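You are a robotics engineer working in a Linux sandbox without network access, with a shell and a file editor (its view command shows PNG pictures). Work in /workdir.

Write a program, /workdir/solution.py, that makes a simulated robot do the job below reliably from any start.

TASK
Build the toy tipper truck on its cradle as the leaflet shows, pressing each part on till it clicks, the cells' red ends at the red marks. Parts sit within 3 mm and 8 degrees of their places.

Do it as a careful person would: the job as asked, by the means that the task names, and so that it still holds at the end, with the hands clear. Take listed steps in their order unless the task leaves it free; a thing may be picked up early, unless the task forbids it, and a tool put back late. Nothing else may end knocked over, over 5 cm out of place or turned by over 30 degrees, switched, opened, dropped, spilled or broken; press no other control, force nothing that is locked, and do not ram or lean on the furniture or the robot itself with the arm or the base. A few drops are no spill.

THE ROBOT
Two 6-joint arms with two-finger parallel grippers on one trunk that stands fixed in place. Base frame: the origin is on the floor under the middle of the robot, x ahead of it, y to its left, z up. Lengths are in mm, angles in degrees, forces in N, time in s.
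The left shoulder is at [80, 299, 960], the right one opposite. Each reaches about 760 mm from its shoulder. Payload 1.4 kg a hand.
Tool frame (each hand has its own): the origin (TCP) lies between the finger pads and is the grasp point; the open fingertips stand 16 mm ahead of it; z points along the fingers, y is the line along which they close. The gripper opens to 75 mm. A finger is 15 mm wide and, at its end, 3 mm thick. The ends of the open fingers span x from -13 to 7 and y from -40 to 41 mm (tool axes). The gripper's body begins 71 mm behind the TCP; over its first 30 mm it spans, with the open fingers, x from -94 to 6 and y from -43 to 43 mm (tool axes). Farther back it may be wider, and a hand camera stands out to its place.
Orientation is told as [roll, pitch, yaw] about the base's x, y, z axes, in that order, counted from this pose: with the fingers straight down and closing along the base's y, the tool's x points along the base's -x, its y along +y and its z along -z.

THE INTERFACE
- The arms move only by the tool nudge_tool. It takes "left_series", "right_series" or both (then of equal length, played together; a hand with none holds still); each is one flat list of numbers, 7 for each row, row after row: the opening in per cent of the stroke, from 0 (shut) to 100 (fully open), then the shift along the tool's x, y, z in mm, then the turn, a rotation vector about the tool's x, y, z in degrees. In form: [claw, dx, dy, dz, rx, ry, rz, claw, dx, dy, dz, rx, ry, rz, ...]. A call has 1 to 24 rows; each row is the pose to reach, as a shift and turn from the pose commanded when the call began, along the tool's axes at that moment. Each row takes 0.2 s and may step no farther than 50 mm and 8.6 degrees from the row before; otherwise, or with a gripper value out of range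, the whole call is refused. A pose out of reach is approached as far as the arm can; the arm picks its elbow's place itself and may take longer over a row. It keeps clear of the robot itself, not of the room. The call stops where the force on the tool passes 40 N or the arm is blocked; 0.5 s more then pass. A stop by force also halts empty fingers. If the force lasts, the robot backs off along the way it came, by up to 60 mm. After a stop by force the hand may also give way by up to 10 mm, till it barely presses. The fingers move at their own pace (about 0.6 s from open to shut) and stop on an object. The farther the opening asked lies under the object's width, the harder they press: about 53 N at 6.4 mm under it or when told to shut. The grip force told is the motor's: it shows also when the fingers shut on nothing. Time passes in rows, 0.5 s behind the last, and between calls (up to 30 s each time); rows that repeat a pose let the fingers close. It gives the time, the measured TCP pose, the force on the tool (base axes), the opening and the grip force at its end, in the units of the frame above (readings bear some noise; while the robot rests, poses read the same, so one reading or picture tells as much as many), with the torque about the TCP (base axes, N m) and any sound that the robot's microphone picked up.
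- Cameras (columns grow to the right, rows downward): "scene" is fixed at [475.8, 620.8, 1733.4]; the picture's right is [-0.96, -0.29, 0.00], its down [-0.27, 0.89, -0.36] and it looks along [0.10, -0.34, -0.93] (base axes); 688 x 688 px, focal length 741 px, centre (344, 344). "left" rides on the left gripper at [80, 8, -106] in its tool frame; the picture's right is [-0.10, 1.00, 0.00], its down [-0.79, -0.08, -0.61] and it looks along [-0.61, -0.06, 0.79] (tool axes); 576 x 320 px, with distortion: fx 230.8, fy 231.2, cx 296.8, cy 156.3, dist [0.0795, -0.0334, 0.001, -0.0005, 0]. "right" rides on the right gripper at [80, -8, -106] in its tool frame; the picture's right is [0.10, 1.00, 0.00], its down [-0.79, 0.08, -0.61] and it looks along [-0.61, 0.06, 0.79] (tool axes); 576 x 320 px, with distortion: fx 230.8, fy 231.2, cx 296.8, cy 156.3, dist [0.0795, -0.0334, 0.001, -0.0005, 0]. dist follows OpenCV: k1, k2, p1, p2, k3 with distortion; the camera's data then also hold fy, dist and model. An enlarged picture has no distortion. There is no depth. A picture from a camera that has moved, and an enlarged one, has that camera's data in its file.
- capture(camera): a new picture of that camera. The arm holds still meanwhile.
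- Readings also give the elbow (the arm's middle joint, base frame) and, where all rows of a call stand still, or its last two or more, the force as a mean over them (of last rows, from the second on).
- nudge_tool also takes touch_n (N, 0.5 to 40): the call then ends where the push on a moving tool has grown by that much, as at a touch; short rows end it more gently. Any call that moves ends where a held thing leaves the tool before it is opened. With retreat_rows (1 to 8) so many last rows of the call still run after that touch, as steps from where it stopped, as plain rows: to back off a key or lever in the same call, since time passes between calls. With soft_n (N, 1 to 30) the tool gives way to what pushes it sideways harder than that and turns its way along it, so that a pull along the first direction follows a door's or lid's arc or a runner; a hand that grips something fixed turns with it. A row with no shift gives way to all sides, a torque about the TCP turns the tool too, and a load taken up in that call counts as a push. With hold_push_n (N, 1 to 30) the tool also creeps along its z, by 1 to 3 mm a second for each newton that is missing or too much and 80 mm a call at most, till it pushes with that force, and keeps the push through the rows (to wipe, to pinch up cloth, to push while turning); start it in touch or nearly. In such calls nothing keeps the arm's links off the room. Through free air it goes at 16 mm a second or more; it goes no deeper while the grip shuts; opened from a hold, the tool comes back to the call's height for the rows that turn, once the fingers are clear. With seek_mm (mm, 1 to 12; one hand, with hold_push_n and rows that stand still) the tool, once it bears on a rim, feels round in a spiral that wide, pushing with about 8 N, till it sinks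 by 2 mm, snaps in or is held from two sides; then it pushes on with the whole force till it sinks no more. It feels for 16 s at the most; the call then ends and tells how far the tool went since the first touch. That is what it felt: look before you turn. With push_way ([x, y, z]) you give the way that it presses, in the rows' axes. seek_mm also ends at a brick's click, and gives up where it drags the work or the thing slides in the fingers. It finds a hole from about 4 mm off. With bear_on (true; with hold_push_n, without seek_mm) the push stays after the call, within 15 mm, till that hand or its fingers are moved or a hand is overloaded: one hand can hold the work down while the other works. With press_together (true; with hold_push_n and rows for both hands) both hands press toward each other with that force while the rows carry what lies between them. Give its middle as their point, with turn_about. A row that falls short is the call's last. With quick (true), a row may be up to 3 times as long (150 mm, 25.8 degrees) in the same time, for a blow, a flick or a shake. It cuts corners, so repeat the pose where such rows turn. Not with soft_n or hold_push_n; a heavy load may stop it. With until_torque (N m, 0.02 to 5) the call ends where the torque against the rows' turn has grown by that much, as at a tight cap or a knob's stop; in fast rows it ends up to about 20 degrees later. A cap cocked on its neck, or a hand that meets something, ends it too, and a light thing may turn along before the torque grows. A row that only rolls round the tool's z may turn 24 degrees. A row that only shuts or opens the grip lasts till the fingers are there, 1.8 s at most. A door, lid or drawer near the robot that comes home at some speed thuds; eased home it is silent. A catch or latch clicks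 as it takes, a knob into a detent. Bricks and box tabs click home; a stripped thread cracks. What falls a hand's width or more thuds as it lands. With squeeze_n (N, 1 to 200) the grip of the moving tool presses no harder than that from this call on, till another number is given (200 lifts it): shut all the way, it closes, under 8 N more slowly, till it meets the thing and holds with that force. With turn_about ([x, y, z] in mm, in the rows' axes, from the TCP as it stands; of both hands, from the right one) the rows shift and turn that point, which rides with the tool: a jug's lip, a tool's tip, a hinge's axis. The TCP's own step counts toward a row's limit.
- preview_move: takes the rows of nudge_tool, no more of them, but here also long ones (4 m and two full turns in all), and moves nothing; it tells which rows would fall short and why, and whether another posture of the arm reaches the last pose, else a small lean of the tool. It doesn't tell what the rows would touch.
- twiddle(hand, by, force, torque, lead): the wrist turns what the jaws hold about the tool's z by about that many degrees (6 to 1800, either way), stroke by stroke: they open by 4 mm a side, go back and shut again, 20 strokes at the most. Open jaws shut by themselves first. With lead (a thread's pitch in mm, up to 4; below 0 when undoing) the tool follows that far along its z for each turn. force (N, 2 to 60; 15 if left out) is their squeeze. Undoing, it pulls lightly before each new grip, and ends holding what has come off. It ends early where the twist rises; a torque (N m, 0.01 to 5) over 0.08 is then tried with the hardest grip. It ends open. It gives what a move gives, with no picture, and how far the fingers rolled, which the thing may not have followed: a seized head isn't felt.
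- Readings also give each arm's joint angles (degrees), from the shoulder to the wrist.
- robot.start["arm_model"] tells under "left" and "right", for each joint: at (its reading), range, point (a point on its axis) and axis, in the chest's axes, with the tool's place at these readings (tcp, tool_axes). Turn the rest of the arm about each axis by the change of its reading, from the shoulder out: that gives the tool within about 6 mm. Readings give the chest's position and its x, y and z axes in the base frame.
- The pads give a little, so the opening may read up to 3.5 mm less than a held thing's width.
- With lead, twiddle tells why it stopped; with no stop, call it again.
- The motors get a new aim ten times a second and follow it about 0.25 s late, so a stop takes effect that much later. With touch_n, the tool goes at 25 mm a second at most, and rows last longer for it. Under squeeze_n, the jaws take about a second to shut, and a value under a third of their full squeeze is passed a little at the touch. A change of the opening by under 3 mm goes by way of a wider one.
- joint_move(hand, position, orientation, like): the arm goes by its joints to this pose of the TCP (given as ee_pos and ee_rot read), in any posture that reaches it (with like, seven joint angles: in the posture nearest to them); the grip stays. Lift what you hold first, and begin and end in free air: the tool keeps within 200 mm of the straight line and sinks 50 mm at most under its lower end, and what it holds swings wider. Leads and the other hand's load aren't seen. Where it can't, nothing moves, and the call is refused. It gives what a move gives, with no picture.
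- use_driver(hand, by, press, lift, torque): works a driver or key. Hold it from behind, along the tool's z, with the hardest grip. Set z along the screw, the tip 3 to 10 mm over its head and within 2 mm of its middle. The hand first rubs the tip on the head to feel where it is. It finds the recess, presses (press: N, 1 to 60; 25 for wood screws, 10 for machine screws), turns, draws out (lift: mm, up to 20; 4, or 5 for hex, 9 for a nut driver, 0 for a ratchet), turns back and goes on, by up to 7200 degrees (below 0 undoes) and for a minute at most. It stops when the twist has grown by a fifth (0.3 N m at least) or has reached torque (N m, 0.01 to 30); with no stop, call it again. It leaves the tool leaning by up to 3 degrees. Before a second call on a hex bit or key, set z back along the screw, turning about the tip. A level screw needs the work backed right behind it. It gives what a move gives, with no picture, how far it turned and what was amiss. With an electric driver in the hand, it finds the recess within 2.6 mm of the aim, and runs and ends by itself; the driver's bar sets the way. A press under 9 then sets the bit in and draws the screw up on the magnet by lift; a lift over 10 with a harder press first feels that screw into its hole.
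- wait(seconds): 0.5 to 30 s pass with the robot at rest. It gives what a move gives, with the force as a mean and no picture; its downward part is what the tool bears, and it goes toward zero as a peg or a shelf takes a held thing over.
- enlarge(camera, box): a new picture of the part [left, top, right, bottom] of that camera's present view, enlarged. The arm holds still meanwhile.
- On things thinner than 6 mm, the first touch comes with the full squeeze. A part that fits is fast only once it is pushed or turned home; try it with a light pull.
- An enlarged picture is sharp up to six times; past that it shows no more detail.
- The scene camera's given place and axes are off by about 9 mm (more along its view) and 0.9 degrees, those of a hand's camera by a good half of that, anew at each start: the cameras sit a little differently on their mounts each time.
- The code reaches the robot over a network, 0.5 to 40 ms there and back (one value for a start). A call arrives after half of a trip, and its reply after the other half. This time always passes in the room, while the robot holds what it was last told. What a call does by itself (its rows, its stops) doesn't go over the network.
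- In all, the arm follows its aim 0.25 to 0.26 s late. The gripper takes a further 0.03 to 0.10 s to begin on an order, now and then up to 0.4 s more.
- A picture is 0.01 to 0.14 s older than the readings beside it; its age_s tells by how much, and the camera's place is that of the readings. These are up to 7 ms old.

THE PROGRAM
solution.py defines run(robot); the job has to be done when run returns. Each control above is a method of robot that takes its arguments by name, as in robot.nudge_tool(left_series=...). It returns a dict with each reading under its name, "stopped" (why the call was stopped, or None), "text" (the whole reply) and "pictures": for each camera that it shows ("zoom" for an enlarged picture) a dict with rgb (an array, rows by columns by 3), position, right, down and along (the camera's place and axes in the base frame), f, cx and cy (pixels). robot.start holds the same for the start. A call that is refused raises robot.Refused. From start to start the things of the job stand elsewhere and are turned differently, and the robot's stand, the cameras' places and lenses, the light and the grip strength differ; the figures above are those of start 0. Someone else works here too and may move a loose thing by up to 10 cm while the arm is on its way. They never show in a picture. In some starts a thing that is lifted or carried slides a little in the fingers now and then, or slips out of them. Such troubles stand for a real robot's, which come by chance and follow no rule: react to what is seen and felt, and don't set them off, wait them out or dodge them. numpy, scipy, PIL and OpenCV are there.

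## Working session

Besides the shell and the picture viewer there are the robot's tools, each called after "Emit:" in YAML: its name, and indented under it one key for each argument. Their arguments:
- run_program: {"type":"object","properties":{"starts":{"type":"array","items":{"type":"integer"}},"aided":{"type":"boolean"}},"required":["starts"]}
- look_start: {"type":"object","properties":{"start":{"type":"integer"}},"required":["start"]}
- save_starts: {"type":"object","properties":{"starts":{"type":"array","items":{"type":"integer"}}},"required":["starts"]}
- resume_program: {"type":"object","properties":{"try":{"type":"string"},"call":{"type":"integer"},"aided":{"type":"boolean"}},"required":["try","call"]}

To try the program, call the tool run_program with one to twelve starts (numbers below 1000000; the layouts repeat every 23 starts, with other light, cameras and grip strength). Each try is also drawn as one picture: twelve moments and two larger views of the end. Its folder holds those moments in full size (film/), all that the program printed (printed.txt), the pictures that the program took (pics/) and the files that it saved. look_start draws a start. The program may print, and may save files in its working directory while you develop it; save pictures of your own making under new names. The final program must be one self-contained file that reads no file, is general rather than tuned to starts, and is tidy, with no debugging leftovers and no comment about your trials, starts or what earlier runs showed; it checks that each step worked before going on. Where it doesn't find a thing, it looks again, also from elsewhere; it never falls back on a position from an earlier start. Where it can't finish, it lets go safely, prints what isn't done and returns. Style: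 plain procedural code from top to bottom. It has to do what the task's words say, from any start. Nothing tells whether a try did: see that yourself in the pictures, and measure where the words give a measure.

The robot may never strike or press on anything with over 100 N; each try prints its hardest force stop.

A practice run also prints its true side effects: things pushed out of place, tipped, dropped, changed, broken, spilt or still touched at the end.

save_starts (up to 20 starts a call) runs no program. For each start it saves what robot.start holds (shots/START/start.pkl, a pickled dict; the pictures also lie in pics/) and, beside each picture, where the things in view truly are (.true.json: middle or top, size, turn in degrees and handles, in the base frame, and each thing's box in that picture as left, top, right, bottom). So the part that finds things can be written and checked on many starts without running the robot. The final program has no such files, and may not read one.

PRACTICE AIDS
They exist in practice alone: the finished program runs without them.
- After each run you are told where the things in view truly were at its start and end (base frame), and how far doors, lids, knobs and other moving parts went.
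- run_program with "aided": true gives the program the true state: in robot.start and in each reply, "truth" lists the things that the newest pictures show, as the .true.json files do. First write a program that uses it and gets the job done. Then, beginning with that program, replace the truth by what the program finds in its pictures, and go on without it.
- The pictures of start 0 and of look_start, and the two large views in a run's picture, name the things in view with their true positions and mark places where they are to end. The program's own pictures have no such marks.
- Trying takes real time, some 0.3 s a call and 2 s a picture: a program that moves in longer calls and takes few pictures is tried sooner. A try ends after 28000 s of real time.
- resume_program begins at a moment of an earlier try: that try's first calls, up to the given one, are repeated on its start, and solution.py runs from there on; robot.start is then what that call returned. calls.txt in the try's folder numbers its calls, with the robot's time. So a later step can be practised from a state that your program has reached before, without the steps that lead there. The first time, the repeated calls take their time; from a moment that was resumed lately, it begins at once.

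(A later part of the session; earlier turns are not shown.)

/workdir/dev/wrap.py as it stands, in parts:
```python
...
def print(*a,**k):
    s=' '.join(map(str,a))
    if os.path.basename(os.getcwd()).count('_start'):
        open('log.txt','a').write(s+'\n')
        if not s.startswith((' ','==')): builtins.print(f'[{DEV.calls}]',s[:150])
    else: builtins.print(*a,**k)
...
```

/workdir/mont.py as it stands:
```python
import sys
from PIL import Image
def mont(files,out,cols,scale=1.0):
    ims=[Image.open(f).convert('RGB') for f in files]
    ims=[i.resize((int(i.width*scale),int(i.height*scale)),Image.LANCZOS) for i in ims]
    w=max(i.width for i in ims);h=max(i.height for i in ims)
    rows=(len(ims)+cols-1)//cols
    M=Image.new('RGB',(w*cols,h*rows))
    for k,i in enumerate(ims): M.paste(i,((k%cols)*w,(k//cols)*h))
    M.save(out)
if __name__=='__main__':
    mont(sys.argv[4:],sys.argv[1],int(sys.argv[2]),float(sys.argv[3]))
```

```bash
cd /workdir; cat src/1_shapes.py src/2_parts.py
```

```text
# ---------------------------------------------------------------- shapes: lists of convex solids


def box(x0, x1, y0, y1, z0, z1, bevel=0.0):
    cuts = bevel * (1 - np.eye(3)) if bevel else np.zeros((1, 3))
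    return np.array([(x, y, z) for a, b, c in cuts for x in (x0 + a, x1 - a)
                     for y in (y0 + b, y1 - b) for z in (z0 + c, z1 - c)], float)


def prism(axis, a0, a1, outline):
    """An outline in the two other coordinates, drawn out along an axis."""
    return np.array([np.insert(np.array(p, float), axis, a) for a in (a0, a1) for p in outline])


def round_bar(axis, centre, *rings):
    """A solid of revolution; each ring is (place along the axis, radius)."""
    angles = np.arange(20) * np.pi / 10
    circle = np.c_[np.cos(angles), np.sin(angles)] * 1.008
    return np.vstack([np.insert(centre + r * circle, axis, a, 1) for a, r in rings])


def mirrored(*solids, by=(1, -1, 1)):
    return list(solids) + [s * by for s in solids]


def shape(solids):
    """Edges with the normals of their two faces, and the bounding planes of each solid."""
    ends, normals, planes, first = [], [], [], 0
    for points in solids:
        hull = ConvexHull(points)
        for face, neighbours in enumerate(hull.neighbors):
            for corner, other in enumerate(neighbours):
                pair = hull.equations[[face, other], :3]
                if face < other and pair[0] @ pair[1] < 0.9999:
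                    ends.append(np.delete(hull.simplices[face], corner) + first)
                    normals.append(pair)
        planes.append(np.unique(hull.equations.round(4), axis=0))
        first += len(points)
    return SimpleNamespace(solids=solids, corners=np.vstack(solids), ends=np.array(ends),
                           normals=np.array(normals), planes=planes)


def skin(solids, spacing):
    """Points about that far apart on the surfaces of solids."""
    points = []
    for solid in solids:
        for corners in solid[ConvexHull(solid).simplices]:
            steps = int(1.5 * length(corners - np.roll(corners, 1, 0)).max() / spacing) + 1
            a, b = np.triu_indices(steps + 1)
            points.append(np.c_[a, b - a, steps - b] @ corners / steps)
    points = np.vstack(list(solids) + points)
    return points[np.unique((points // spacing).astype(int), axis=0, return_index=True)[1]]


def distance(points, form, most):
    """How far points lie outside a shape (below 0: inside), told up to a greatest distance."""
    result = np.full(points.shape[:-1], float(most))
    near = ((points > form.corners.min(0) - most) & (points < form.corners.max(0) + most)).all(-1)
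    points, least = points[near], result[near]
    for solid, planes in zip(form.solids, form.planes):
        outside = length(np.maximum(solid.min(0) - points, points - solid.max(0)).clip(0))
        some = np.flatnonzero(outside <= least.clip(0))
        apart = (points[some] @ planes[:, :3].T + planes[:, 3]).max(1)
        least[some] = np.minimum(least[some], np.where(apart > 0, np.maximum(apart, outside[some]), apart))
    result[near] = least
    return result


def edge_points(form, eye, spacing):
    """Points on the creases and outlines that face the eye, and the directions of their edges."""
    a, b = form.corners[form.ends.T]
    front = np.einsum("eki,ei->ek", form.normals, eye - a) > 0
    crease = np.einsum("ei,ei->e", form.normals[:, 0], form.normals[:, 1]) < 0.9
    shown = np.flatnonzero((front[:, 0] != front[:, 1]) | (crease & front[:, 0]))
    span = length(np.cross(b - a, eye - a)) / length(eye - (a + b) / 2) ** 2
    count = np.minimum(span[shown] / spacing + shown * 0.618 % 1, 200).astype(int)
    edges = np.repeat(shown, count)
    order = np.arange(len(edges)) - np.repeat(np.cumsum(count) - count, count)
    along = (b - a)[edges]
    return a[edges] + along * ((order + 0.5) / np.repeat(count, count))[:, None], along / length(along)[:, None]


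def hidden(points, eye, form):
    """Which points a shape hides from the eye, all in the shape's frame."""
    result = np.zeros(len(points), bool)
    rays = eye - points
    for solid, planes in zip(form.solids, form.planes):
        middle = solid.mean(0)
        near = length(np.cross(rays, middle - points)) < length(solid - middle).max() * length(rays)
        near = np.flatnonzero(near & ~result)
        depth = points[near] @ planes[:, :3].T + planes[:, 3] + 0.08
        rate = rays[near] @ planes[:, :3].T
        cross = -depth / np.where(abs(rate) < 1e-9, 1e-9, rate)
        enter = np.where(rate <= -1e-9, cross, 0).max(1, initial=0)
        leave = np.where(rate > -1e-9, cross, 1).min(1, initial=1)
        result[near] = enter < leave
    return result


# ---------------------------------------------------------------- the things of the job


def cradle_solids():
    end_lip = prism(1, -20, 20, [(90.6, 40), (90.6, 43.6), (92.5, 45.8), (97.4, 45.8), (97.4, 40)])
    side_lip = prism(0, -30.1, 30.1, [(28.1, 39.2), (28.1, 44.2), (29.6, 46.9), (33.2, 46.9), (33.2, 39.2)])
    block = box(-97.4, 97.4, -26, 26, -2, 40, 1)
    block[:, 2] = block[:, 2].clip(0)
    return ([block] + mirrored(end_lip, box(97.4, 119, -11.9, 11.9, 0, 2.8), by=(-1, 1, 1))
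            + mirrored(side_lip, box(-30.1, 30.1, 25, 33.2, 0, 39.2)))


def bay_solids():
    """One half of the battery bay: an end wall with its red mark and contacts, a plus sign and ribs."""
    ribs = [prism(0, 15, 21.1, [(10.6 + s * 4.3, 3), (10.6 + s * 4.3, 9.8), (10.6 + s * 9.4, 15), (10.6 + s * 9.4, 3)])
            for s in (1, -1)]
    return [box(26, 29, -19.7, 19.7, 3, 20.8), box(25.9, 29.1, -17.6, -3.6, 20.8, 21.4),
            box(6, 13, -11.3, -9.9, 8.9, 9.1), box(8.8, 10.2, -14.1, -7.1, 8.9, 9.1)
            ] + mirrored(box(25.7, 26, 6.5, 14.7, 11.8, 20.1), *ribs)


def chassis_solids():
    def wall(x0, x1, notch0, notch1):
        return prism(1, 24, 27, [(x0, 3), (x0, 18 - 4 * notch0), (x0 + 2.5 * notch0, 18),
                                 (x1 - 2.5 * notch1, 18), (x1, 18 - 4 * notch1), (x1, 3)])

    def post(x, y, top):
        return [round_bar(2, (x, y), (3, 3.65), (top, 3.65)),
                round_bar(2, (x, y), (top, 2.2), (top + 4.8, 2.2), (top + 6, 1))]

    def guide(x0, x1, y):
        return prism(0, x0, x1, [(y, 3), (y, 8), (y + 2, 11), (y + 2.5, 11), (y + 2.5, 3)])

    solids = [box(-90, 90, -26.8, 26.8, 0, 3), box(90, 96.1, -29, 29, 7, 16, 1)]
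    solids += mirrored(box(87, 90, -24, 24, 3, 18), by=(-1, 1, 1))
    solids += mirrored(wall(-90, -64, 0, 1), wall(-60, -44, 1, 0), wall(42, 58, 0, 1), wall(62, 90, 1, 0),
                       box(-44, 42, 24, 27, 3, 11.8), box(-64, -60, 24, 27, 3, 8.2), box(58, 62, 24, 27, 3, 8.2),
                       guide(52, 57, 15.5), guide(63, 68, 15.5), guide(-74.3, -67, 13.7), guide(-57.2, -52, 13.7),
                       box(-11, 31.8, 6.9, 14.3, 3, 8.9), *post(-23, 19, 28))
    solids += post(-82, 0, 28) + post(46, 0, 18) + post(80, 0, 18)
    return solids + [solid + [10.5, 0, 0] for solid in mirrored(*bay_solids(), by=(-1, -1, 1))]


def axle_solids():
    return [box(-7.9, 7.9, -15, 15, 0, 14, 1.2), round_bar(1, (0, 7), (-38.6, 1.45), (38.6, 1.45))]


def gearbox_solids():
    motor = round_bar(0, (0, 13.5), (10, 9.2), (35, 9.2))
    motor[:, 2] = motor[:, 2].clip(6.6, 20.4)
    return [box(-13, 10, -13, 13, 0, 23.2, 1.2), box(10, 24.2, -10.8, 10.8, 0, 2.8), motor,
            round_bar(1, (0, 7), (-13.3, 4.1), (13.3, 4.1)), round_bar(1, (0, 7), (-38.6, 1.45), (38.6, 1.45))]


def cell_solids():
    return [round_bar(0, (0, 0), (x0, r), (x1, r)) for x0, x1, r in ((-25, 12, 6.96), (12, 23.4, 6.96), (23.4, 25, 2.45))]


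def cover_solids():
    tongue = prism(0, -25, 25, [(21.2, 17.4), (21.2, 0), (21.7, 0), (23.5, 3), (23.5, 17.4)])
    return [box(-29, 29, -27, 27, 17.4, 19.7)] + mirrored(box(-29, 29, 23.5, 27, 4.8, 17.4), tongue)


def wheel_solids():
    """The hole is in the face toward +y; the other face shows a rim and a hub."""
    return [round_bar(1, (0, 0), (-y0, r), (y1, r))
            for y0, y1, r in ((7.87, 7.87, 21.8), (7.97, 7.97, 12.92), (8.1, 0, 11), (8.2, 0, 4.3), (0, 8.1, 2.7))]


def cab_solids():
    body = prism(1, -26, 26, [(-24, 6.1), (-24, 49.9), (15.2, 49.9), (23, 25.8), (23, 6.1)])
    window = prism(1, 26, 26.2, [(-17, 29.1), (-17, 44.9), (12, 44.9), (17, 29.1)])
    windscreen = prism(1, -22, 22, [(22, 28.8), (16.5, 45.8), (16.7, 45.8), (22.2, 28.8)])
    peg = round_bar(2, (-5, 0), (49.9, 2.4), (54.8, 2.4), (55.8, 1.4))
    return [body, peg, windscreen, box(23, 23.3, -11, 11, 9.8, 21.8)] + mirrored(window, box(-24, 23, 23.5, 26, 0, 6.1))


def bed_solids():
    side = prism(1, 25.9, 29, [(-61, 9.4), (-61, 26), (43, 41.8), (61, 41.8), (61, 9.4)])
    return [box(-61, 61, -29, 29, 6.6, 9.4), box(58.1, 61, -25.9, 25.9, 9.4, 41.8),
            box(-61, -58.1, -25.9, 25.9, 9.4, 26)] + mirrored(side)


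def beacon_solids():
    """The thin disc stands for the hole underneath."""
    return [round_bar(2, (0, 0), (0.1, 8), (11.8, 8), (15.8, 6.5)), round_bar(2, (0, 0), (0, 2.7), (1, 2.7))]


def finger_solids(width):
    tip = [(6.5, -0.1, 16), (6.5, 2.9, 16), (-6.5, -0.1, 14.5), (-6.5, 2.4, 14.5)]
    knee = [(6.9, 0.8, -11.3), (6.9, 7.45, -11.3), (-29.1, 0.8, -11.3), (-29.1, 3.8, -11.3)]
    root = [(7, 3.15, -49.2), (7, 23.25, -49.2), (-62.3, 3.15, -49.2), (-62.3, 6.2, -49.2)]
    return mirrored(*(np.array(ring) + [0, width / 2, 0] for ring in (tip + knee, knee + root)))


def carriage_solids(width):
    return mirrored(box(-65, 7.5, width / 2 + 2, width / 2 + 27, -70, -49))


def kind(solids, spots, rest=0.0, period=360):
    """spots: coloured points, the first one over the origin. rest: the origin's height as the thing
    lies ready. period: the turn about z after which it looks the same."""
    form = shape(solids)
    low, high = form.corners.min(0), form.corners.max(0)
    return SimpleNamespace(form=form, skin=skin(solids, 5), spots=spots, rest=rest, period=period,
                           low=low, high=high, middle=(low + high) / 2)


def patch(colour, xs, ys, *zs):
    return [(colour, (x, y, z)) for x in xs for y in ys for z in zs]


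KINDS = dict(
    cradle=kind(cradle_solids(), patch("cream", (0, -85, 85), (0, -18, 18), 40), period=180),
    chassis=kind(chassis_solids(), patch("dark", (0, -78, -45, 70), (0, -16, 16), 10)
                 + patch("light", (93,), (-22, -8, 8, 22), 16)),
    axle=kind(axle_solids(), patch("light", (0, -4, 4), (0, -10, 10), 14), period=180),
    gearbox=kind(gearbox_solids(), patch("dark", (0, -7), (0, -7, 7), 23) + patch("light", (16, 22), (-2, 2), 20)),
    cell=kind(cell_solids(), patch("green", (0, -10, -18), (0,), 4) + patch("red", (17, 20), (0,), 4), rest=12.5),
    cover=kind(cover_solids(), patch("white", (0, -23, 23), (0, -21, 21), 20), period=180),
    wheel=kind(wheel_solids(), patch("black", (0,), (0, -3, 3), 21) + patch("black", (-14, 14), (-3, 3), 16)
               + patch("yellow", (-6, 6), (-8, 8), -3, 3), rest=27.5),
    cab=kind(cab_solids(), patch("yellow", (0, -18, 10), (0, -20, 20), 50) + patch("dark", (20,), (-12, 0, 12), 38)
             + patch("yellow", (-24,), (-12, 0, 12), 38)),
    bed=kind(bed_solids(), patch("red", (0, -50, 50), (0, -20, 20), 22)),
    beacon=kind(beacon_solids(), patch("orange", (0, -4, 4), (0, -4, 4), 12), period=1),
    holder=kind([box(-48, 48, -32, 32, 0, 5.5)], []),
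)
PARTS = ["chassis", "axle", "gearbox"] + 2 * ["cell"] + ["cover"] + 4 * ["wheel"] + ["cab", "bed", "beacon"]

# How things may come to lie when they fall, as turns about x and y, and the axes that the round ones have.
UPRIGHT = (0, 0)
LIES = dict(axle=[(0, 90)], gearbox=[(0, -90), (0, 180)], cover=[(0, 90), (90, 0), (0, 180)],
            wheel=[(90, 0), (-90, 0)], cab=[(0, -90), (0, 99), (90, 0), (-90, 0), (0, 180)],
            bed=[(0, 90), (90, 0), (-90, 0), (0, 171)], beacon=[(0, 90), (0, 180)])
AXES = dict(cell=0, wheel=1, beacon=2)

# Where they can be held however they lie: the axis that the fingers close along, the width and the place.
HANDLES = dict(chassis=[(1, 54, (0, 0, 8))], axle=[(1, 30, (0, 0, 7))], cell=[(1, 14, (0, 0, 0))],
               gearbox=[(1, 26, (-1, 0, 8)), (1, 26, (-1, 0, 15))],
               wheel=[(0, 44, (0, y, 0)) for y in (0, -5, 5, -9, 9)] + [(1, 16, (0, 0, 12))],
               cover=[(1, 54, (0, 0, 11)), (0, 58, (0, 0, 17))], cab=[(1, 52, (-2, 0, 28)), (0, 47, (0, 0, 18))],
               bed=[(1, 58, (20, 0, 20)), (0, 3, (59.5, 0, 36))], beacon=[(1, 16, (0, 0, 7))])

# Ranges of hue, saturation and value, in pictures that are balanced to give the cradle its own colour.
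CRADLE_COLOUR = np.array([220, 215, 160])
COLOURS = dict(cream=(25, 95, 0.1, 0.6, 0.4, 1), yellow=(32, 62, 0.45, 1, 0.25, 1), orange=(8, 38, 0.5, 1, 0.35, 1),
               red=(-25, 14, 0.4, 1, 0.2, 1), green=(95, 175, 0.25, 1, 0.12, 1), white=(-60, 300, 0, 0.25, 0.55, 1),
               light=(-60, 300, 0, 0.26, 0.48, 1), dark=(-60, 300, 0, 0.15, 0, 0.45), black=(-60, 300, 0, 0.2, 0, 0.28))


def lying(name, lie):
    """The pose of a thing that lies in this way on the table, with its middle over the origin."""
    pose = turn(*lie) @ shift(*-KINDS[name].middle)
    return shift(z=-apply(pose, KINDS[name].form.corners)[:, 2].min()) @ pose


def lie_of(thing):
    return max([UPRIGHT] + LIES.get(thing.name, []), key=lambda lie: turn(*lie)[2, :3] @ thing.pose[2, :3])


def better_lies(name, lie):
    """The ways to lie that are nearer to upright than this one, the nearest first."""
    return [other for other in [UPRIGHT] + LIES.get(name, []) if turn(*other)[2, 2] > turn(*lie)[2, 2] + 0.5]


def fallen(name):
    """A kind with spots that tell it however it lies: some that show its colours, and some that show a change."""
    result = SimpleNamespace(**vars(KINDS[name]))
    some = result.middle + 0.8 * (np.random.default_rng(0).permutation(result.skin)[:40] - result.middle)
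    colours = " ".join(sorted({colour for colour, _ in result.spots}))
    result.spots = [(colours, spot) for spot in [result.middle, *some]]
    if name == "cell":
        result.spots = 5 * KINDS[name].spots
    if name == "wheel":
        result.spots = [(colour, spot) for colour, radius in (("black", 18), ("yellow", 8))
                        for spot in round_bar(1, (0, 0), (-7, radius), (7, radius))[::2]]
    result.spots = result.spots + [("change", spot) for spot in some]
    return result


def on_end(name, pose):
    """Whether it is a round thing whose axis stands upright."""
    return name in AXES and abs(pose[2, AXES[name]]) > 0.97


def spun(name, angle):
    """A turn about a round thing's own axis."""
    return from_six(angle * np.eye(6)[3 + AXES.get(name, 0)])


def freedom(name, shifts, turns):
    """A spread along and about a thing's own axes; a round one's spin can't be seen."""
    return [shifts] * 3 + [turns * (axis != AXES.get(name)) for axis in range(3)]
```

```bash
cd /workdir; cat src/3_see.py; cat dev/x3.py dev/plans.py dev/f1.py dev/r.py lg.sh
```

```text
# ---------------------------------------------------------------- fitting shapes to pictures

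BINS = 12


def find_edges(rgb):
    """Sub-pixel edge points of a picture, the angles of their normals and their strengths."""
    image = cv2.GaussianBlur(rgb.astype(np.float32), (0, 0), 1.0)
    gx, gy = (cv2.Sobel(image, -1, dx, 1 - dx) / 8 for dx in (1, 0))
    xx, xy, yy = (cv2.GaussianBlur(m.mean(2), (0, 0), 0.6) for m in (gx * gx, gx * gy, gy * gy))
    angle = np.arctan2(2 * xy, xx - yy) / 2
    strength = np.sqrt(np.hypot(xx - yy, 2 * xy))
    floor = np.maximum(2.2 * np.percentile(strength, 40), 0.5 + 0.007 * image.mean(2))
    rows, cols = np.indices(strength.shape, np.float32)
    nx, ny = np.cos(angle), np.sin(angle)
    ahead, behind = (cv2.remap(strength, cols + s * nx, rows + s * ny, cv2.INTER_LINEAR) for s in (1, -1))
    ridge = (strength > floor) & (strength > ahead) & (strength >= behind)
    ridge[:2] = ridge[-2:] = ridge[:, :2] = ridge[:, -2:] = False
    off = (ahead - behind)[ridge] / (2 * (2 * strength - ahead - behind)[ridge])
    places = np.c_[cols[ridge] + off * nx[ridge], rows[ridge] + off * ny[ridge]] + 0.5
    return places, angle[ridge], (strength / floor)[ridge]


def edge_keys(pixels, angles):
    return np.c_[pixels, 4 * np.cos(2 * angles), 4 * np.sin(2 * angles)]


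def set_edges(view, places, angles, strengths):
    view.places, view.angles, view.strengths = places, angles, strengths
    view.tree = cKDTree(edge_keys(places, angles))


def make_view(picture, balance=1):
    view = SimpleNamespace(rgb=picture["rgb"], size=np.array(picture["rgb"].shape[1::-1]), f=picture["f"],
                           centre=np.array([picture["cx"], picture["cy"]]),
                           pose=from_axes(*(picture[k] for k in ("position", "right", "down", "along"))),
                           balance=balance, blockers=[], maps={})
    set_edges(view, *find_edges(view.rgb))
    return view


def project(view, points):
    local = apply(inv(view.pose), points)
    return view.centre + view.f * local[..., :2] / np.maximum(local[..., 2:], 1)


def cells_of(view, pixels):
    """Rows and columns of pixels; those outside the picture fall on its rim."""
    return tuple(pixels[..., k].clip(0, view.size[k] - 1).astype(int) for k in (1, 0))


def colour_map(view, colour):
    """Which pixels show a colour, or any of several."""
    if colour not in view.maps:
        balanced = (view.rgb / 255 * view.balance).clip(0, 1).astype(np.float32)
        hsv = cv2.cvtColor(cv2.GaussianBlur(balanced, (0, 0), 0.8), cv2.COLOR_RGB2HSV)
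        hsv[..., 0] = (hsv[..., 0] + 60) % 360 - 60
        hsv[..., 1] *= np.minimum(hsv[..., 2] / 0.33, 1)
        mask = np.any([((hsv >= COLOURS[one][::2]) & (hsv <= np.add(COLOURS[one][1::2], 0.001))).all(2)
                       for one in colour.split()], 0)
        mask[[0, -1]] = mask[:, [0, -1]] = False
        view.maps[colour] = mask
    return view.maps[colour]


def shows(view, colour, points):
    return colour_map(view, colour)[cells_of(view, project(view, points))]


def edge_map(view, width):
    """For each direction, how much nearer each pixel is to such an edge than its surroundings are."""
    if width not in view.maps:
        layers = []
        for k in range(BINS):
            near = abs(wrap(view.angles - k * np.pi / BINS, np.pi)) < 0.27
            layer = 0
            for least in (1, 3):
                free = np.ones(view.rgb.shape[:2], np.uint8)
                free[cells_of(view, view.places[near & (view.strengths > least)])] = 0
                distance = np.minimum(cv2.distanceTransform(free, cv2.DIST_L2, 3), 10 * width)
                layer = layer + np.exp(-0.5 * (distance / width) ** 2) / 2
            layer -= 0.7 * cv2.blur(layer, (int(8 * width) + 9,) * 2)
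            layer[[0, -1]] = layer[:, [0, -1]] = 0
            layers.append(layer)
        view.maps[width] = np.array(layers)
    return view.maps[width]


def in_sight(view, points, blockers):
    """The numbers of the points that lie in the picture and behind none of the blockers."""
    pixels = project(view, points)
    keep = np.flatnonzero(((pixels > 3) & (pixels < view.size - 3)).all(1))
    for form, place in blockers:
        keep = keep[~hidden(apply(inv(place), points[keep]), apply(inv(place), view.pose[:3, 3]), form)]
    return keep


def visible_edges(form, pose, view):
    """Points about 4 pixels apart on the edges that a view shows, and their directions (shape's frame)."""
    points, along = edge_points(form, apply(inv(pose), view.pose[:3, 3]), 4 / view.f)
    keep = in_sight(view, apply(pose, points), view.blockers + [(form, pose)])
    return points[keep], along[keep]


def image_edges(view, points, along):
    """Pixels of edge points and the angles of their edges' normals in the picture."""
    pixels = project(view, points)
    tangent = project(view, points + 0.1 * along) - pixels
    return pixels, np.arctan2(tangent[..., 0], -tangent[..., 1])


def match_edges(view, pixels, angles):
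    """For each edge point: its normal, the miss along it to the nearest like edge of the picture, and how
    far off that edge is. An edge of the picture counts only for the nearest of two that run side by side."""
    normals = np.c_[np.cos(angles), np.sin(angles)]
    keys = edge_keys(pixels, angles)
    apart, index = view.tree.query(keys)
    miss = ((view.places[index] - pixels) * normals).sum(1)
    hits = pixels + normals * miss[:, None]
    rivals = cKDTree(keys).query(edge_keys(hits, angles), k=4)[1].clip(0, len(keys) - 1)
    offset = hits[:, None] - pixels[rivals]
    across = abs((offset * normals[rivals]).sum(2))
    beside = (length(offset) ** 2 - across ** 2 < 7) & (abs(np.cos(angles[rivals] - angles[:, None])) > 0.95)
    taken = (beside & (across + 0.3 < abs(miss)[:, None])).any(1)
    return normals, miss, np.where(taken, 99, apart)


def pixel_rates(view, place, state, points):
    pixels = project(view, apply(place(state), points))
    return np.stack([(project(view, apply(place(state + 0.01 * e), points)) - pixels) / 0.01
                     for e in np.eye(len(state))], -1)


def direction_bins(angles):
    return np.rint(angles * BINS / np.pi).astype(int) % BINS


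def search(place, count, sights):
    """The best states of a swarm that narrows down on maps of the pictures' edges."""
    rng, start, seen = np.random.default_rng(0), np.zeros(count), []
    pose = place(start)
    for form, view in sights:
        points, along = visible_edges(form, pose, view)
        some = rng.permutation(len(points))[:350]
        pixels, angles = image_edges(view, apply(pose, points[some]), along[some] @ pose[:3, :3].T)
        seen.append((view, pixels, pixel_rates(view, place, start, points[some]), direction_bins(angles)))
    rates = np.vstack([s[2] for s in seen]).reshape(-1, count)
    if len(rates) < 20:
        return []
    sensitivity = rates.T @ rates / len(rates)
    swarm = rng.normal(size=(3000, count)) * 1.2
    for width in [w for w in (8, 5, 3) if w ** 2 < np.trace(sensitivity)] + [2, 1.3]:
        score = -1.5 * (swarm ** 2).sum(1)
        for view, pixels, rate, bins in seen:
            moved = pixels + (swarm @ rate.reshape(-1, count).T).reshape(len(swarm), -1, 2)
            score += edge_map(view, width)[(bins, *cells_of(view, moved))].sum(1)
        best = swarm[np.argsort(-score)[:100]]
        spread = np.linalg.cholesky(np.linalg.inv(sensitivity / (0.5 * width) ** 2 + 4 * np.eye(count)))
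        swarm = np.vstack([best, np.repeat(best, 12, 0) + rng.normal(size=(1200, count)) @ spread.T])
    chosen = []
    for state in best:
        if all((state - other) @ sensitivity @ (state - other) > 4 for other in chosen):
            chosen.append(state)
    return chosen[:3]


def refine(place, state, sights):
    """Least squares on the distances to the pictures' edges."""
    for widths in ((2.5, 2, 1.5, 1.2), (1.2, 1, 0.8, 0.8, 0.8)):
        seen = [(view, *visible_edges(form, place(state), view)) for form, view in sights]
        for width in widths:
            information, pull, found, pose = np.eye(len(state)), -state, np.zeros(0), place(state)
            for view, points, along in (s for s in seen if len(s[1]) > 4):
                pixels, angles = image_edges(view, apply(pose, points), along @ pose[:3, :3].T)
                normals, miss, apart = match_edges(view, pixels, angles)
                rates = np.einsum("ni,nik->nk", normals, pixel_rates(view, place, state, points))
                scale = view.f / length(apply(pose, points) - view.pose[:3, 3])
                width_here = width * np.maximum(1, 0.4 * scale)
                fits = (apart < 2 + 2 * width_here) / (1 + (miss / width_here) ** 2) ** 2
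                weight = fits / (0.6 + (0.6 * scale) ** 2)
                information += (rates.T * weight) @ rates
                pull = pull + rates.T @ (weight * miss)
                found = np.r_[found, fits * (apart < 2 + width_here)]
            state = state + np.linalg.solve(information, pull)
    return SimpleNamespace(pose=place(state), state=state, information=information, count=len(found),
                           share=(found.sum() - 0.5 * state @ state) / max(len(found), 30))


def fit(sights, pose, spread, pivot=None):
    """Fit one pose to pairs of a shape and a view. spread: how far it may be off along and about the pivot's axes,
    as six figures or as the columns of a matrix. The result's share tells how much of its edges is there."""
    pivot = pose if pivot is None else pivot
    axes = spread if np.ndim(spread) == 2 else np.diag(spread)[:, np.array(spread) > 0]
    rest = inv(pivot) @ pose

    def place(state):
        return pivot @ from_six(axes @ state) @ rest

    starts = [np.zeros(axes.shape[1])] + search(place, axes.shape[1], sights)
    return max((refine(place, state, sights) for state in starts), key=lambda result: result.share)


def facing_spots(view, sort, pose):
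    """The colours and places (in its frame) of those spots of a thing that it doesn't hide from the view."""
    colours, spots = (np.array(column) for column in zip(*sort.spots))
    eye = apply(inv(pose), view.pose[:3, 3])
    facing = ~hidden(spots + 6 * eye / length(eye), eye, sort.form)
    facing[0] |= not facing.any()
    return colours[facing], spots[facing]


def colour_share(view, sort, pose):
    """How many of a thing's coloured spots show, less how much of its main colour lies all round it."""
    colours, spots = facing_spots(view, sort, pose)
    spots = apply(pose, spots)
    shown = [shows(view, colours[k], spots[k]) for k in in_sight(view, spots, view.blockers)]
    outline = cv2.convexHull(project(view, apply(pose, sort.form.corners)).astype(np.float32))[:, 0]
    outward = outline - outline.mean(0)
    around = outline + outward / length(outward)[:, None] * 5 * view.f / length((pose - view.pose)[:3, 3])
    main_colour = colour_map(view, sort.spots[0][0])
    return np.sum(shown) / max(len(shown), 1) - 0.5 * main_colour[cells_of(view, around)].mean()


def detect(view, sort, candidates, count, least=0.62):
    """The likeliest poses of a sort of thing by colours and edges. candidates: turns, each with places to try."""
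    scores, poses = [], []
    for turned, places in (candidate for candidate in candidates if len(candidate[1])):
        spots = zip(*facing_spots(view, sort, shift(*places.mean(0)) @ turned))
        shown = np.mean([shows(view, colour, places + apply(turned, spot)) for colour, spot in spots], 0)
        places, shown = places[shown > least], shown[shown > least]
        if not len(places):
            continue
        eye = apply(inv(shift(*places.mean(0)) @ turned), view.pose[:3, 3])
        points, along = edge_points(sort.form, eye, 1.5 / length(eye))
        some = np.random.default_rng(0).permutation(len(points))[:250]
        some = some[~hidden(points[some], eye, sort.form)][:90]
        pixels, angles = image_edges(view, places[:, None] + apply(turned, points[some]), along[some] @ turned[:3, :3].T)
        near = edge_map(view, max(2, round(1.8 * view.f / length(eye))))
        score = near[(direction_bins(angles), *cells_of(view, pixels))].mean(1) + 0.7 * shown
        scores += list(np.sort(score)[-60:])
        poses += [shift(*place) @ turned for place in places[np.argsort(score)[-60:]]]
    poses, chosen = np.reshape(poses, (-1, 4, 4))[np.argsort(scores)[::-1]], []
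    while len(poses) and len(chosen) < count:
        chosen.append(poses[0])
        apart = length(apply(poses - poses[0], [sort.middle])[:, 0])
        poses = poses[(apart > 14) | (length(gap(poses, poses[0])[:, 3:]) > 50)]
    return chosen


def detect_upright(view, name, places, count):
    """The likeliest poses of a kind of thing that stands upright near any of these places, with their scores."""
    sort = KINDS[name]
    places = places[shows(view, sort.spots[0][0], places + sort.spots[0][1])]
    poses = detect(view, sort, [(turn(z=angle), places) for angle in np.arange(0, sort.period, 7.5)], 5 + 2 * count)
    fits = [fit([(sort.form, view)], pose, (3, 3, 0, 0, 0, 5 * (sort.period > 1))) for pose in poses]
    return best_apart([(f.share + colour_share(view, sort, f.pose), f.pose) for f in fits])[:count]


def best_apart(results, least=13):
    """Scored poses from the best down, without those that lie at the place of a better one."""
    chosen = []
    for score, pose in sorted(results, key=lambda result: -result[0]):
        if all(length((pose - other)[:2, 3]) >= least for _, other in chosen):
            chosen.append((score, pose))
    return chosen


def traced(name,after):
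    f=globals()[name]
    def g(job,*a,**k):
        n=DEV.calls;t=time.time();r=f(job,*a,**k);s=after(job,r,DEV.calls-n,*a)
        if s: print(f' {name}[{DEV.calls}]',s,f'{time.time()-t:.0f}s' if time.time()-t>8 else '')
        return r
    globals()[name]=g
def gdesc(G):
    z=G[:3,2];y=G[:3,1];az=np.degrees(np.arctan2(-y[0],y[1]));return f'N {apply(G,[6.5,0,16])} az {az:.0f} tilt {np.degrees(np.arctan2(z[0]*np.cos(np.radians(az))+z[1]*np.sin(np.radians(az)),-z[2])):.0f}'
traced('choose_grip',lambda job,r,n,t,s:f'{t.name} at {middle_of(t)} h {heading(t.pose):.0f} up {t.pose[2,:3]}: '+(gdesc(r[0]) if lie_of(t)==UPRIGHT else 'W '+gdesc(t.pose@r[0]))+f' lie {r[2]}')
traced('grasp',lambda job,r,n,t,G,w,s:f'{r} width {job.width} '+(f'in hand {to_six(job.in_hand@G)} q {job.joints}' if r else ''))
traced('lift',lambda job,r,n:n>1 and 'drawn out')
traced('draw_near',lambda job,r,n:'done')
traced('set_down',lambda job,r,n,s,l:f'{l} tool {gdesc(tool_pose(job))}')
traced('offer',lambda job,r,n,s,a:f'{n} calls aside {a} miss {gap(r[0],tool_pose(job))} q {job.joints}')
traced('press',lambda job,r,n,g,l,f:DEV.verbose and f'F {np.array(f)} off {-gap(g,tool_pose(job))} read {job.force}')
traced("press_home",lambda job,r,n,s,g,l:f'clicked {job.clicked} read {job.force}')
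traced('how_far_out',lambda job,r,n,s:f'{r:.1f}')
traced('poke',lambda job,r,n,s:f'clicked {job.clicked}')
traced('review',lambda job,r,n,t:f'lost {t.lost} off {min((gap(t.pose,seat_pose(s)) for s in seats_for(job,t)),key=length)}')
traced('go_in',lambda job,r,n,s,g,l:f'off {-gap(g,tool_pose(job))[:3]}')
def true_rel(job,name):
    DEV.calls+=1;T=[(true_pose(t),t['tilt']) for t in job.robot.r.capture(camera='scene').get('truth',[]) if t['name'].split()[-1] in KINDS]
    c=[(p,k) for (n,p),k in T if n=='chassis']
    if c: print('  TRUE chassis',to_six(c[0][0])[[0,1,2,5]],c[0][1],[(n,str(to_six(inv(c[0][0])@p)[[0,1,2,5]]),k) for (n,p),k in T if n==name and p[2,3]>35])
_mount=mount
def mount(job,t):
    try: _mount(job,t)
    finally:
        if job.robot.start.get('truth'): true_rel(job,t.name)
        checkpoint(job,t.name+str(sum(o.fitted and o.name==t.name for o in job.things)))
def part(job,n,k=0): return [t for t in job.things if t.name==n][k]
_bw=best_way_round
def best_way_round(view,name,pose,spread):
    r=_bw(view,name,pose,spread);print(f' spot {name} {r[0]:.2f} {r[1][:2,3]} h {heading(r[1]):.0f}');return r
_run=run
_ready=get_ready
def get_ready(job): _ready(job);checkpoint(job,'ready')
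def resume(robot,path):
    job=restore(robot,path);take_readings(job,robot.start)
    try: build_truck(job)
    except Trouble as e: print(e)
    leave(job)

def whats_true(job,name):
    if not job.robot.start.get('truth'): return []
    DEV.calls+=1;T=[t for t in job.robot.r.capture(camera='scene').get('truth',[])+(DEV.truth or []) if t['name'].endswith(name)]
    return sorted({(tuple(apply(inv(WB0),t['centre']).round().tolist()),round(wrap(t['yaw']+135)),t['tilt']) for t in T})
_seek=seek
def seek(job,t,seats):
    t0=time.time();_seek(job,t,seats)
    print(f'  SEEK[{DEV.calls}] {t.name} lost {t.lost} at {middle_of(t)} up {t.pose[2,:3]} h {heading(t.pose):.0f} {time.time()-t0:.0f}s TRUE',[w for w in whats_true(job,t.name) if all(length(middle_of(o)-w[0])>9 for o in others(job,t) if o.name==t.name)])
    checkpoint(job,f'seek{DEV.calls}')
_ch=changes
def changes(job,view):
    R=_ch(job,view);im=view.rgb.copy()
    for p in R:
        cv2.drawContours(im,cv2.findContours(p.astype(np.uint8),cv2.RETR_LIST,cv2.CHAIN_APPROX_NONE)[0],-1,(255,0,255),1)
    cv2.imwrite(f'ch{DEV.calls:04d}.jpg',im[...,::-1]);print(' changes',[int(p.sum()) for p in R]);return R
_sf=spot_fallen
def spot_fallen(job,view,thing,ground,poses):
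    t=time.time();DEV.quiet=True;R=_sf(job,view,thing,ground,poses);DEV.quiet=False
    if R:
        print(f' spot_fallen[{DEV.calls}]',[f'{s:.2f} {apply(p,KINDS[thing.name].middle).round()} {p[2,:3]}' for s,p in R[:2]])
        overlay(view,[(KINDS[thing.name].form,R[0][1])],f'sf{DEV.calls:04d} {R[0][0]:.2f}')
    return R
_lo=look_over
def look_over(job,thing):
    DEV.over=_lo(job,thing);print(' look_over',gdesc(tool_pose(job)));return DEV.over
_ms=make_sure
def make_sure(job,close,thing,ground,guesses):
    t=time.time();_ff=fit_fallen
    def ff(job,view,name,pose,ground,spread):
        DEV.quiet=True;r=_ff(job,view,name,pose,ground,spread)
        if spread[2]==4: print(f'  o0 second {r[0]:.2f} {apply(r[1],KINDS[name].middle).round()} {r[1][2,:3]} h {heading(r[1]):.0f}')
        return r
    globals()['fit_fallen']=ff
    try: s,p=_ms(job,close,thing,ground,guesses)
    finally: globals()['fit_fallen']=_ff;DEV.quiet=False
    r=job.robot;job.robot=None;b=job.before;job.before=None
    pickle.dump((job,close,DEV.over,thing,guesses,DEV.truth),open(f'ms{DEV.calls:04d}.pk','wb'));job.robot=r;job.before=b
    print(f' make_sure[{DEV.calls}] {s:.2f} {apply(p,KINDS[thing.name].middle).round()} up {p[2,:3]} {time.time()-t:.0f}s')
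    overlay(DEV.over,[(KINDS[thing.name].form,p)],f'ms{DEV.calls:04d} {s:.2f}')
    return s,p
SEED=1
PLANS={71:dict(parts='chassis axle:near gearbox cell:above cover:above cab:above beacon:above bed:above'.split(),cap=750,each=200)}
import traceback
START=int(os.path.basename(os.getcwd()).split('_start')[-1]) if '_start' in os.getcwd() else -1
PLAN=PLANS.get(START,{})
DEV.mode=None;DEV.rng=np.random.default_rng(START%1000+7*SEED)
def force_drop(job,where):
    t=job.held
    if t and DEV.mode==where:
        DEV.mode=None;print(f'FORCED DROP {t.name} {where} at',middle_of(new_thing(t.name,tool_pose(job)@job.in_hand)))
        job.robot.nudge_tool(left_series=[min(100,(job.width+9)/.75),0,0,0,0,0,0]*2) if job.width>20 else job.robot.nudge_tool(left_series=[(job.width+9)/.75,0,0,0,0,0,0]*2)
        jaws(job,0)
_offer=offer
def offer(job,seat,aside):
    DEV.offering=True
    try: r=_offer(job,seat,aside)
    finally: DEV.offering=False
    force_drop(job,'seat');return r
DEV.offering=False
_approach=approach
def approach(job,goal,offset):
    force_drop(job,'lift')
    if job.held and DEV.offering and DEV.mode=='way':
        mid=(reach(job,shift(z=25)@goal)[0]+raised(job,job.joints,50))/2;travel(job,mid);force_drop(job,'way')
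    _approach(job,goal,offset)
    if job.held and DEV.offering:
        force_drop(job,'above')
        if DEV.mode=='near':
            travel(job,reach(job,shift(*DEV.rng.uniform((-18,-28,4),(18,6,15)))@tool_pose(job),job.joints)[0]);force_drop(job,'near')
def build_truck(job):
    for name in PLAN.get('parts',PARTS):
        name,_,DEV.mode=name.partition(':')
        if DEV.calls>PLAN.get('cap',900): break
        DEV.cap=DEV.calls+PLAN.get('each',220)
        loose = [thing for thing in job.things if thing.name == name and not thing.fitted and not getattr(thing,'skip',0)]
        t=min(loose, key=lambda thing: np.inf if thing.lost else thing.pose[:2, 3] @ [0.1, 1])
        try: mount(job,t)
        except Exception as e:
            DEV.cap=1e9;print('FAILED',name,repr(e));t.skip=1
            if not isinstance(e,(Trouble,TimeoutError)): print(' '+traceback.format_exc())
            if not PLAN and isinstance(e,(Trouble,TimeoutError)): raise Trouble('stop')
            job.held=None;job.clicked=False
            with suppress(Trouble): recover(job,[])
            w=[w for w in whats_true(job,t.name) if all(length(middle_of(o)-w[0])>9 for o in others(job,t) if o.name==t.name)]
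            if w: t.pose,t.lost=shift(*w[0][0])@turn(z=w[0][1])@turn(x=w[0][2]-90*(name=='wheel'))@shift(*-KINDS[name].middle),False
            if name=='chassis': break
        DEV.cap=1e9
_cg=choose_grip
def choose_grip(job,t,seats):
    try: return _cg(job,t,seats)
    except Trouble:
        checkpoint(job,f'stuck{DEV.calls}');t.stuck=getattr(t,'stuck',0)+1
        if t.stuck>1: raise TimeoutError('stuck')
        raise
def run(robot): _run(Proxy(robot))
#!/bin/bash
# lg.sh RUN [from-pattern] [lines] : log without fit lines ; V=1 keeps them
f=/workdir/runs/$1/log.txt
if [ -n "$V" ]; then c="cat"; else c="grep -v ^..o[0-9]"; fi
if [ -n "$2" ]; then $c $f | grep -A${3:-40} -m1 -e "$2" | cut -c1-190; else $c $f | cut -c1-190; fi
```

```bash
cd /workdir; cat /tmp/wh.py; ./lg.sh 035_start4 | tail -15; ls runs/035_start4 | head -30; sed -n 30,40p runs/035_start4/calls.txt | cut -c1-250
```

```text
import re,glob,sys
for f in sorted(sum([glob.glob(f'/workdir/runs/{p}*/log.txt') for p in sys.argv[1:]],[])):
    run=f.split('/')[-2];cur=None;out=''
    for l in open(f):
        m=re.match(r' choose_grip\[\d+\] (\w+)',l)
        if m: cur=m.group(1);tilt=re.search(r'tilt (-?\d+)',l).group(1)
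        if cur!='wheel': continue
        m=re.match(r' offer\[(\d+)\].*q \[ *([-\d.]+) +([-\d.]+) +([-\d.]+)',l)
        if m:
            if out: print(out)
            q=[float(x) for x in m.groups()[1:]];k=('far' if q[2]<62 else 'near')+('R' if (q[0]<14.5 if q[2]<62 else q[2]<80) else 'F')
            out=f'{k:5s} {run[1:3]}/{run[9:]:2s} t{tilt} e{q[2]:.0f}'
        if not out: continue
        m=re.match(r' go_in\[\d+\] off \[(.*?)\]',l)
        if m: out+=' in('+' '.join(m.group(1).split())+')'
        if 'heard' in l: out+=' *'+l.split('heard:')[1].strip()
        m=re.match(r' press\[\d+\] F \[(.*?)\] off \[(.*?)\] read \[(.*?)\]',l)
        if m: out+=f" F{abs(float(m.group(1).split()[1])):.0f}({' '.join(m.group(2).split()[:3])}|{abs(float(m.group(3).split()[1])):.0f})"
        m=re.match(r' how_far_out\[\d+\] ([\d.]+)',l)
        if m: out+=' OUT '+m.group(1)
        if l.startswith(('== CK',' review',' set_down')): print(out);out=''
    if out: print(out)
 spot cell 1.75 [ 173.  -123.3] h 0
 spot bed 1.54 [-195.7   16.8] h -10
 spot cab 1.23 [-135.1  -81.9] h 2
 spot cover 1.63 [-170.6 -193.4] h 167
 spot beacon 1.37 [-193.7  -71.5] h 0
 spot axle 1.32 [  80.8 -211.9] h 82
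 spot chassis 1.43 [  9.7 -79.7] h -1
 spot wheel 1.32 [269.3  19.2] h 0
 spot wheel 1.39 [188.8  19.2] h 0
 spot wheel 1.25 [188.9 -41. ] h 0
 spot wheel 1.21 [269.5 -41.1] h -0
 spot gearbox 1.29 [ -59.8 -200.2] h 79
  [38] stopped in row 20 (left hand): the arm was blocked; the commanded pose is now the measured one
stopped in row 20 (left hand): the arm was blocked; the commanded pose is now the measured one
Not fitted: chassis, axle, gearbox, cell, cell, cover, wheel, wheel, wheel, wheel, cab, bed, beacon
calls.txt
film
film.png
log.txt
o001.jpg
o002.jpg
o003.jpg
o004.jpg
o005.jpg
pics
printed.txt
solution.py
30 83.2 s enlarge
31 86.8 s nudge_tool
32 87.5 s joint_move
33 87.6 s enlarge
34 92.4 s nudge_tool
35 94.5 s nudge_tool
36 95.3 s joint_move
37 95.3 s enlarge
38 101.3 s nudge_tool
39 106.0 s nudge_tool
40 107.6 s nudge_tool
```

View /workdir/runs/035_start4/film.png

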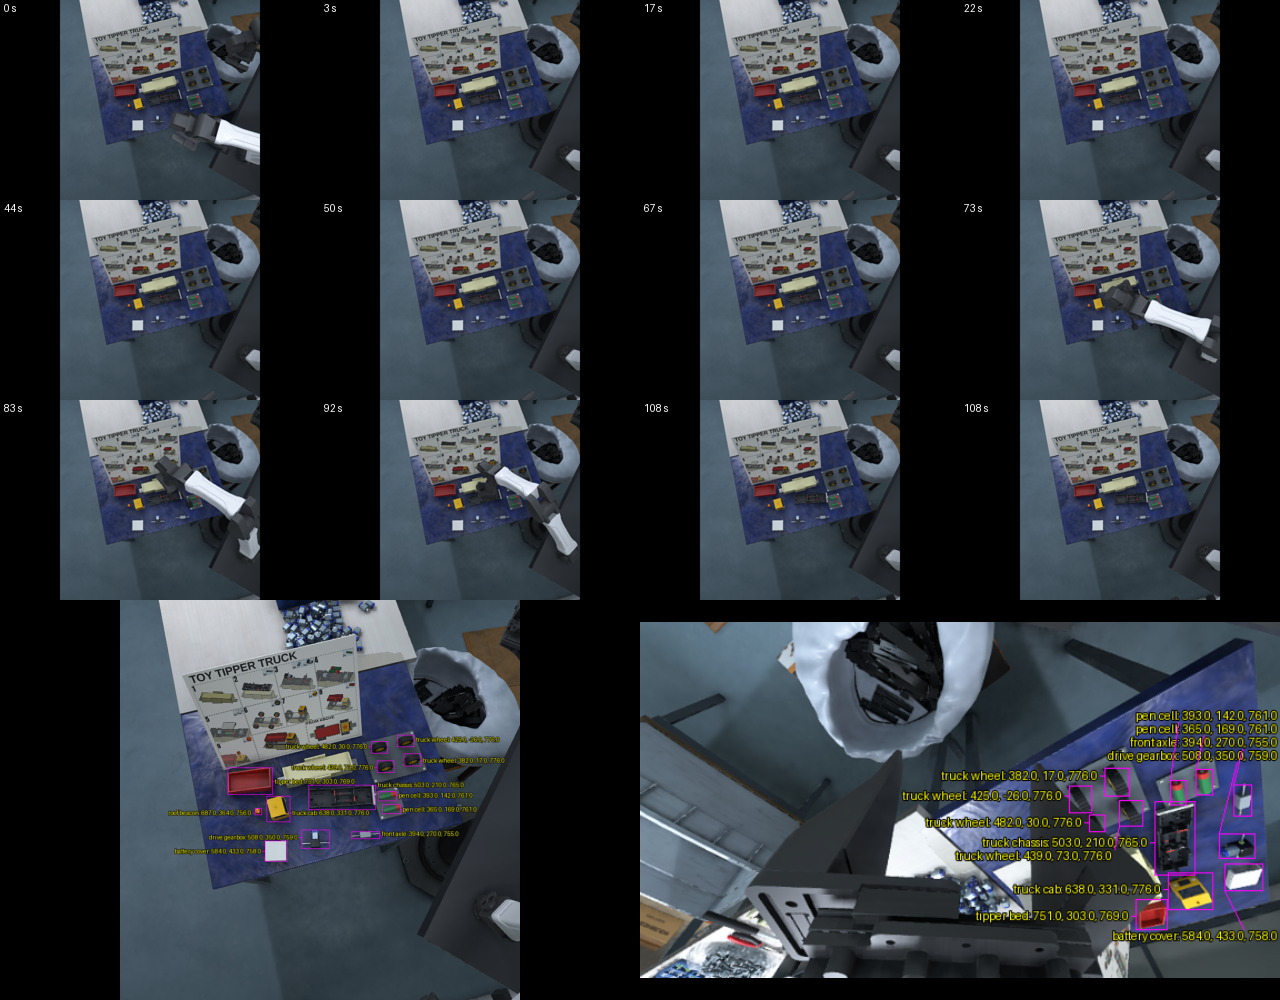

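```bash
cd /workdir; V=1 ./lg.sh 035_start4 | tail -12; cat runs/035_start4/printed.txt | tail; ls runs/035_start4/pics | tail -8; cat dev/wrap.py | head -80; cat dev/sm.py
```

```text
 spot wheel 1.32 [269.3  19.2] h 0
 spot wheel 1.39 [188.8  19.2] h 0
 spot wheel 1.25 [188.9 -41. ] h 0
 spot wheel 1.21 [269.5 -41.1] h -0
 spot gearbox 1.29 [ -59.8 -200.2] h 79
  o002 calibrate_eye share 0.55 n 1578 d [ 5.  -0.6 -6.2  0.4 -0.   0. ] 4.0s
  o003 locate_hand share 0.50 n 384 d [ -5.6  15.1 -17.5  -4.   -3.1  -0.8] 1.1s
  o004 locate_hand share 0.34 n 480 d [ 1.2  8.6  7.1 -0.  -0.2 -0.3] 1.0s
  o005 locate_hand share 0.11 n 61 d [ 1.5  0.2  0.6 -0.   0.  -0.1] 0.7s
  [38] stopped in row 20 (left hand): the arm was blocked; the commanded pose is now the measured one
stopped in row 20 (left hand): the arm was blocked; the commanded pose is now the measured one
Not fitted: chassis, axle, gearbox, cell, cell, cover, wheel, wheel, wheel, wheel, cab, bed, beacon
[38] stopped in row 20 (left hand): the arm was blocked; the commanded pose is now the measured one
[41] Not fitted: chassis, axle, gearbox, cell, cell, cover, wheel, wheel, wheel, wheel, cab, bed, beacon
037_zoom.json
037_zoom.png
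040_zoom.json
040_zoom.png
044_zoom.json
044_zoom.png
049_zoom.json
049_zoom.png
import pickle,time,os,copy
np.set_printoptions(suppress=True,precision=1,linewidth=220)
WB0=shift(601,175.8,748)@turn(z=-135)
DEV=SimpleNamespace(calls=0,pics=0,job=None,overlays=True,verbose=True,last=None,t0=time.time(),truth=None,log=[],quiet=False,cap=1e9)
import builtins
def print(*a,**k):
    s=' '.join(map(str,a))
    if os.path.basename(os.getcwd()).count('_start'):
        open('log.txt','a').write(s+'\n')
        if not s.startswith((' ','==')): builtins.print(f'[{DEV.calls}]',s[:150])
    else: builtins.print(*a,**k)
class Proxy:
    def __init__(s,r): s.r=r;s.start=r.start;s.Refused=r.Refused
    def __getattr__(s,n):
        def f(**k):
            DEV.calls+=1
            if DEV.calls>DEV.cap: DEV.cap=1e9;raise TimeoutError('cap')
            o=getattr(s.r,n)(**k)
            if 'truth' in o: DEV.truth=o['truth']
            t=[l for l in o['text'].split('\n') if not l.startswith(('left_','right_','clock','chest','left joints','right joints','truth','stops so far'))]
            if n not in('enlarge','capture') and (t or o['stopped']): print(f'  [{DEV.calls}]',(' | '.join(t) or o['stopped'])[:400])
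            return o
        return f
def overlay(view,items,name,gamma=.7):
    im=(255*(view.rgb/255.)**gamma).astype(np.uint8)
    for form,pose in items:
        p,a=visible_edges(form,pose,view)
        if len(p)<5: continue
        px,an=image_edges(view,apply(pose,p),a@pose[:3,:3].T);n,m,ap=match_edges(view,px,an)
        for q,ok in zip(px,(abs(m)<1)&(ap<2.5)):
            x,y=int(q[0]),int(q[1]);im[y:y+2,x:x+2]=(0,255,0) if ok else (255,0,255)
    cv2.putText(im,name,(4,14),0,.5,(255,255,0),1);cv2.imwrite(name.split()[0]+'.jpg',im[...,::-1])
_fit=fit
def fit(sights,pose,spread,pivot=None):
    import sys
    t=time.time();r=_fit(sights,pose,spread,pivot);who=sys._getframe(1).f_code.co_name
    if who not in('detect_upright','<listcomp>','best_way_round') and not DEV.quiet:
        DEV.pics+=1;d=gap(r.pose@inv(pose)@(pose if pivot is None else pivot),pose if pivot is None else pivot)
        if DEV.verbose: print(f'  o{DEV.pics:03d} {who} share {r.share:.2f} n {r.count} d {d} {time.time()-t:.1f}s')
        if DEV.overlays: overlay(sights[-1][1],[(sights[-1][0],r.pose)],f'o{DEV.pics:03d} {who} {r.share:.2f}')
    return r
def true_pose(t):
    n=t['name'].split()[-1];K=KINDS[n]
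    p=shift(*apply(inv(WB0),t['centre']))@turn(z=t['yaw']+135)@shift(*-(K.low+K.high)/2)
    return n,p
def show_truth(job,*names):
    DEV.calls+=1;T=job.robot.r.capture(camera='scene').get('truth',[])
    for t in T:
        if t['name'].split()[-1] not in KINDS: continue
        n,p=true_pose(t)
        if n in names: print('  TRUE',n,p[:3,3],wrap(t['yaw']+135),'tilt',t['tilt'])
def snap(job,name,pt=None,w=115):
    c=job.robot.start['pictures']['scene'];d=apply(WB0,tool_pose(job)[:3,3] if pt is None else pt)-c['position']
    x,y=c['cx']+c['f']*(d@c['right'])/(d@c['along']),c['cy']+c['f']*(d@c['down'])/(d@c['along'])
    cv2.imwrite(name+'.jpg',job.robot.enlarge(camera='scene',box=[int(x-w/2),int(y-w/2),int(x+w/2),int(y+w/2)])['pictures']['zoom']['rgb'][...,::-1])
def checkpoint(job,name):
    r=job.robot;job.robot=None;pickle.dump((job,r.start,DEV.calls,DEV.pics),open(f'ck_{name}.pkl','wb'));job.robot=r
    print(f'== CK {name} call {DEV.calls} clock {job.reply["clock"]} real {time.time()-DEV.t0:.0f}')
def restore(robot,path):
    job,start,DEV.calls,DEV.pics=pickle.load(open('/workdir/runs/'+path,'rb'));job.robot=Proxy(robot);job.robot.start=start
    return job
def aided_things(T):
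    out=[SimpleNamespace(name='cradle',pose=np.eye(4),fitted=True)]
    for t in T:
        if t['name'].split()[-1] not in KINDS: continue
        n,p=true_pose(t);p[2,3]=KINDS[n].rest;out.append(SimpleNamespace(name=n,pose=p,fitted=False))
    return out
import sys,pickle,time,subprocess
sys.path.insert(0,'/workdir')
src=''.join(open(f).read() for f in sorted(__import__('glob').glob('/workdir/src/*.py')))
exec(src)
np.set_printoptions(suppress=True,precision=1,linewidth=200)
def load(p):
    job,start,_,_=pickle.load(open('/workdir/runs/'+p,'rb'))
    for t in job.things: t.holder=KINDS[t.name].rest>0 if not hasattr(t,'holder') else t.holder
    return job
def gdesc(G):
    z=G[:3,2];y=G[:3,1];az=np.degrees(np.arctan2(-y[0],y[1]));return f'N {apply(G,[6.5,0,16])} az {az:.0f} tilt {np.degrees(np.arctan2(z[0]*np.cos(np.radians(az))+z[1]*np.sin(np.radians(az)),-z[2])):.0f} yz {y[2]:.2f}'
```

```bash
cd /workdir; cat m.sh; ./m.sh 035_start4 2 1 o003 o004 o005; ls runs/035_start4/film; python3 - <<'E'
from PIL import Image
import glob
a=Image.open('/workdir/v/a.png');print(a.size)
E
```

```text
#!/bin/bash
# m.sh RUN cols scale files...
r=$1;c=$2;s=$3;shift 3;fs=();for f in "$@"; do fs+=($(ls /workdir/runs/$r/$f*)); done
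python3 /workdir/mont.py /workdir/v/a.png $c $s "${fs[@]}"
00_0s.png
01_3s.png
02_17s.png
03_22s.png
04_44s.png
05_50s.png
06_67s.png
07_73s.png
08_83s.png
09_92s.png
10_108s.png
11_108s.png
(1152, 640)
```

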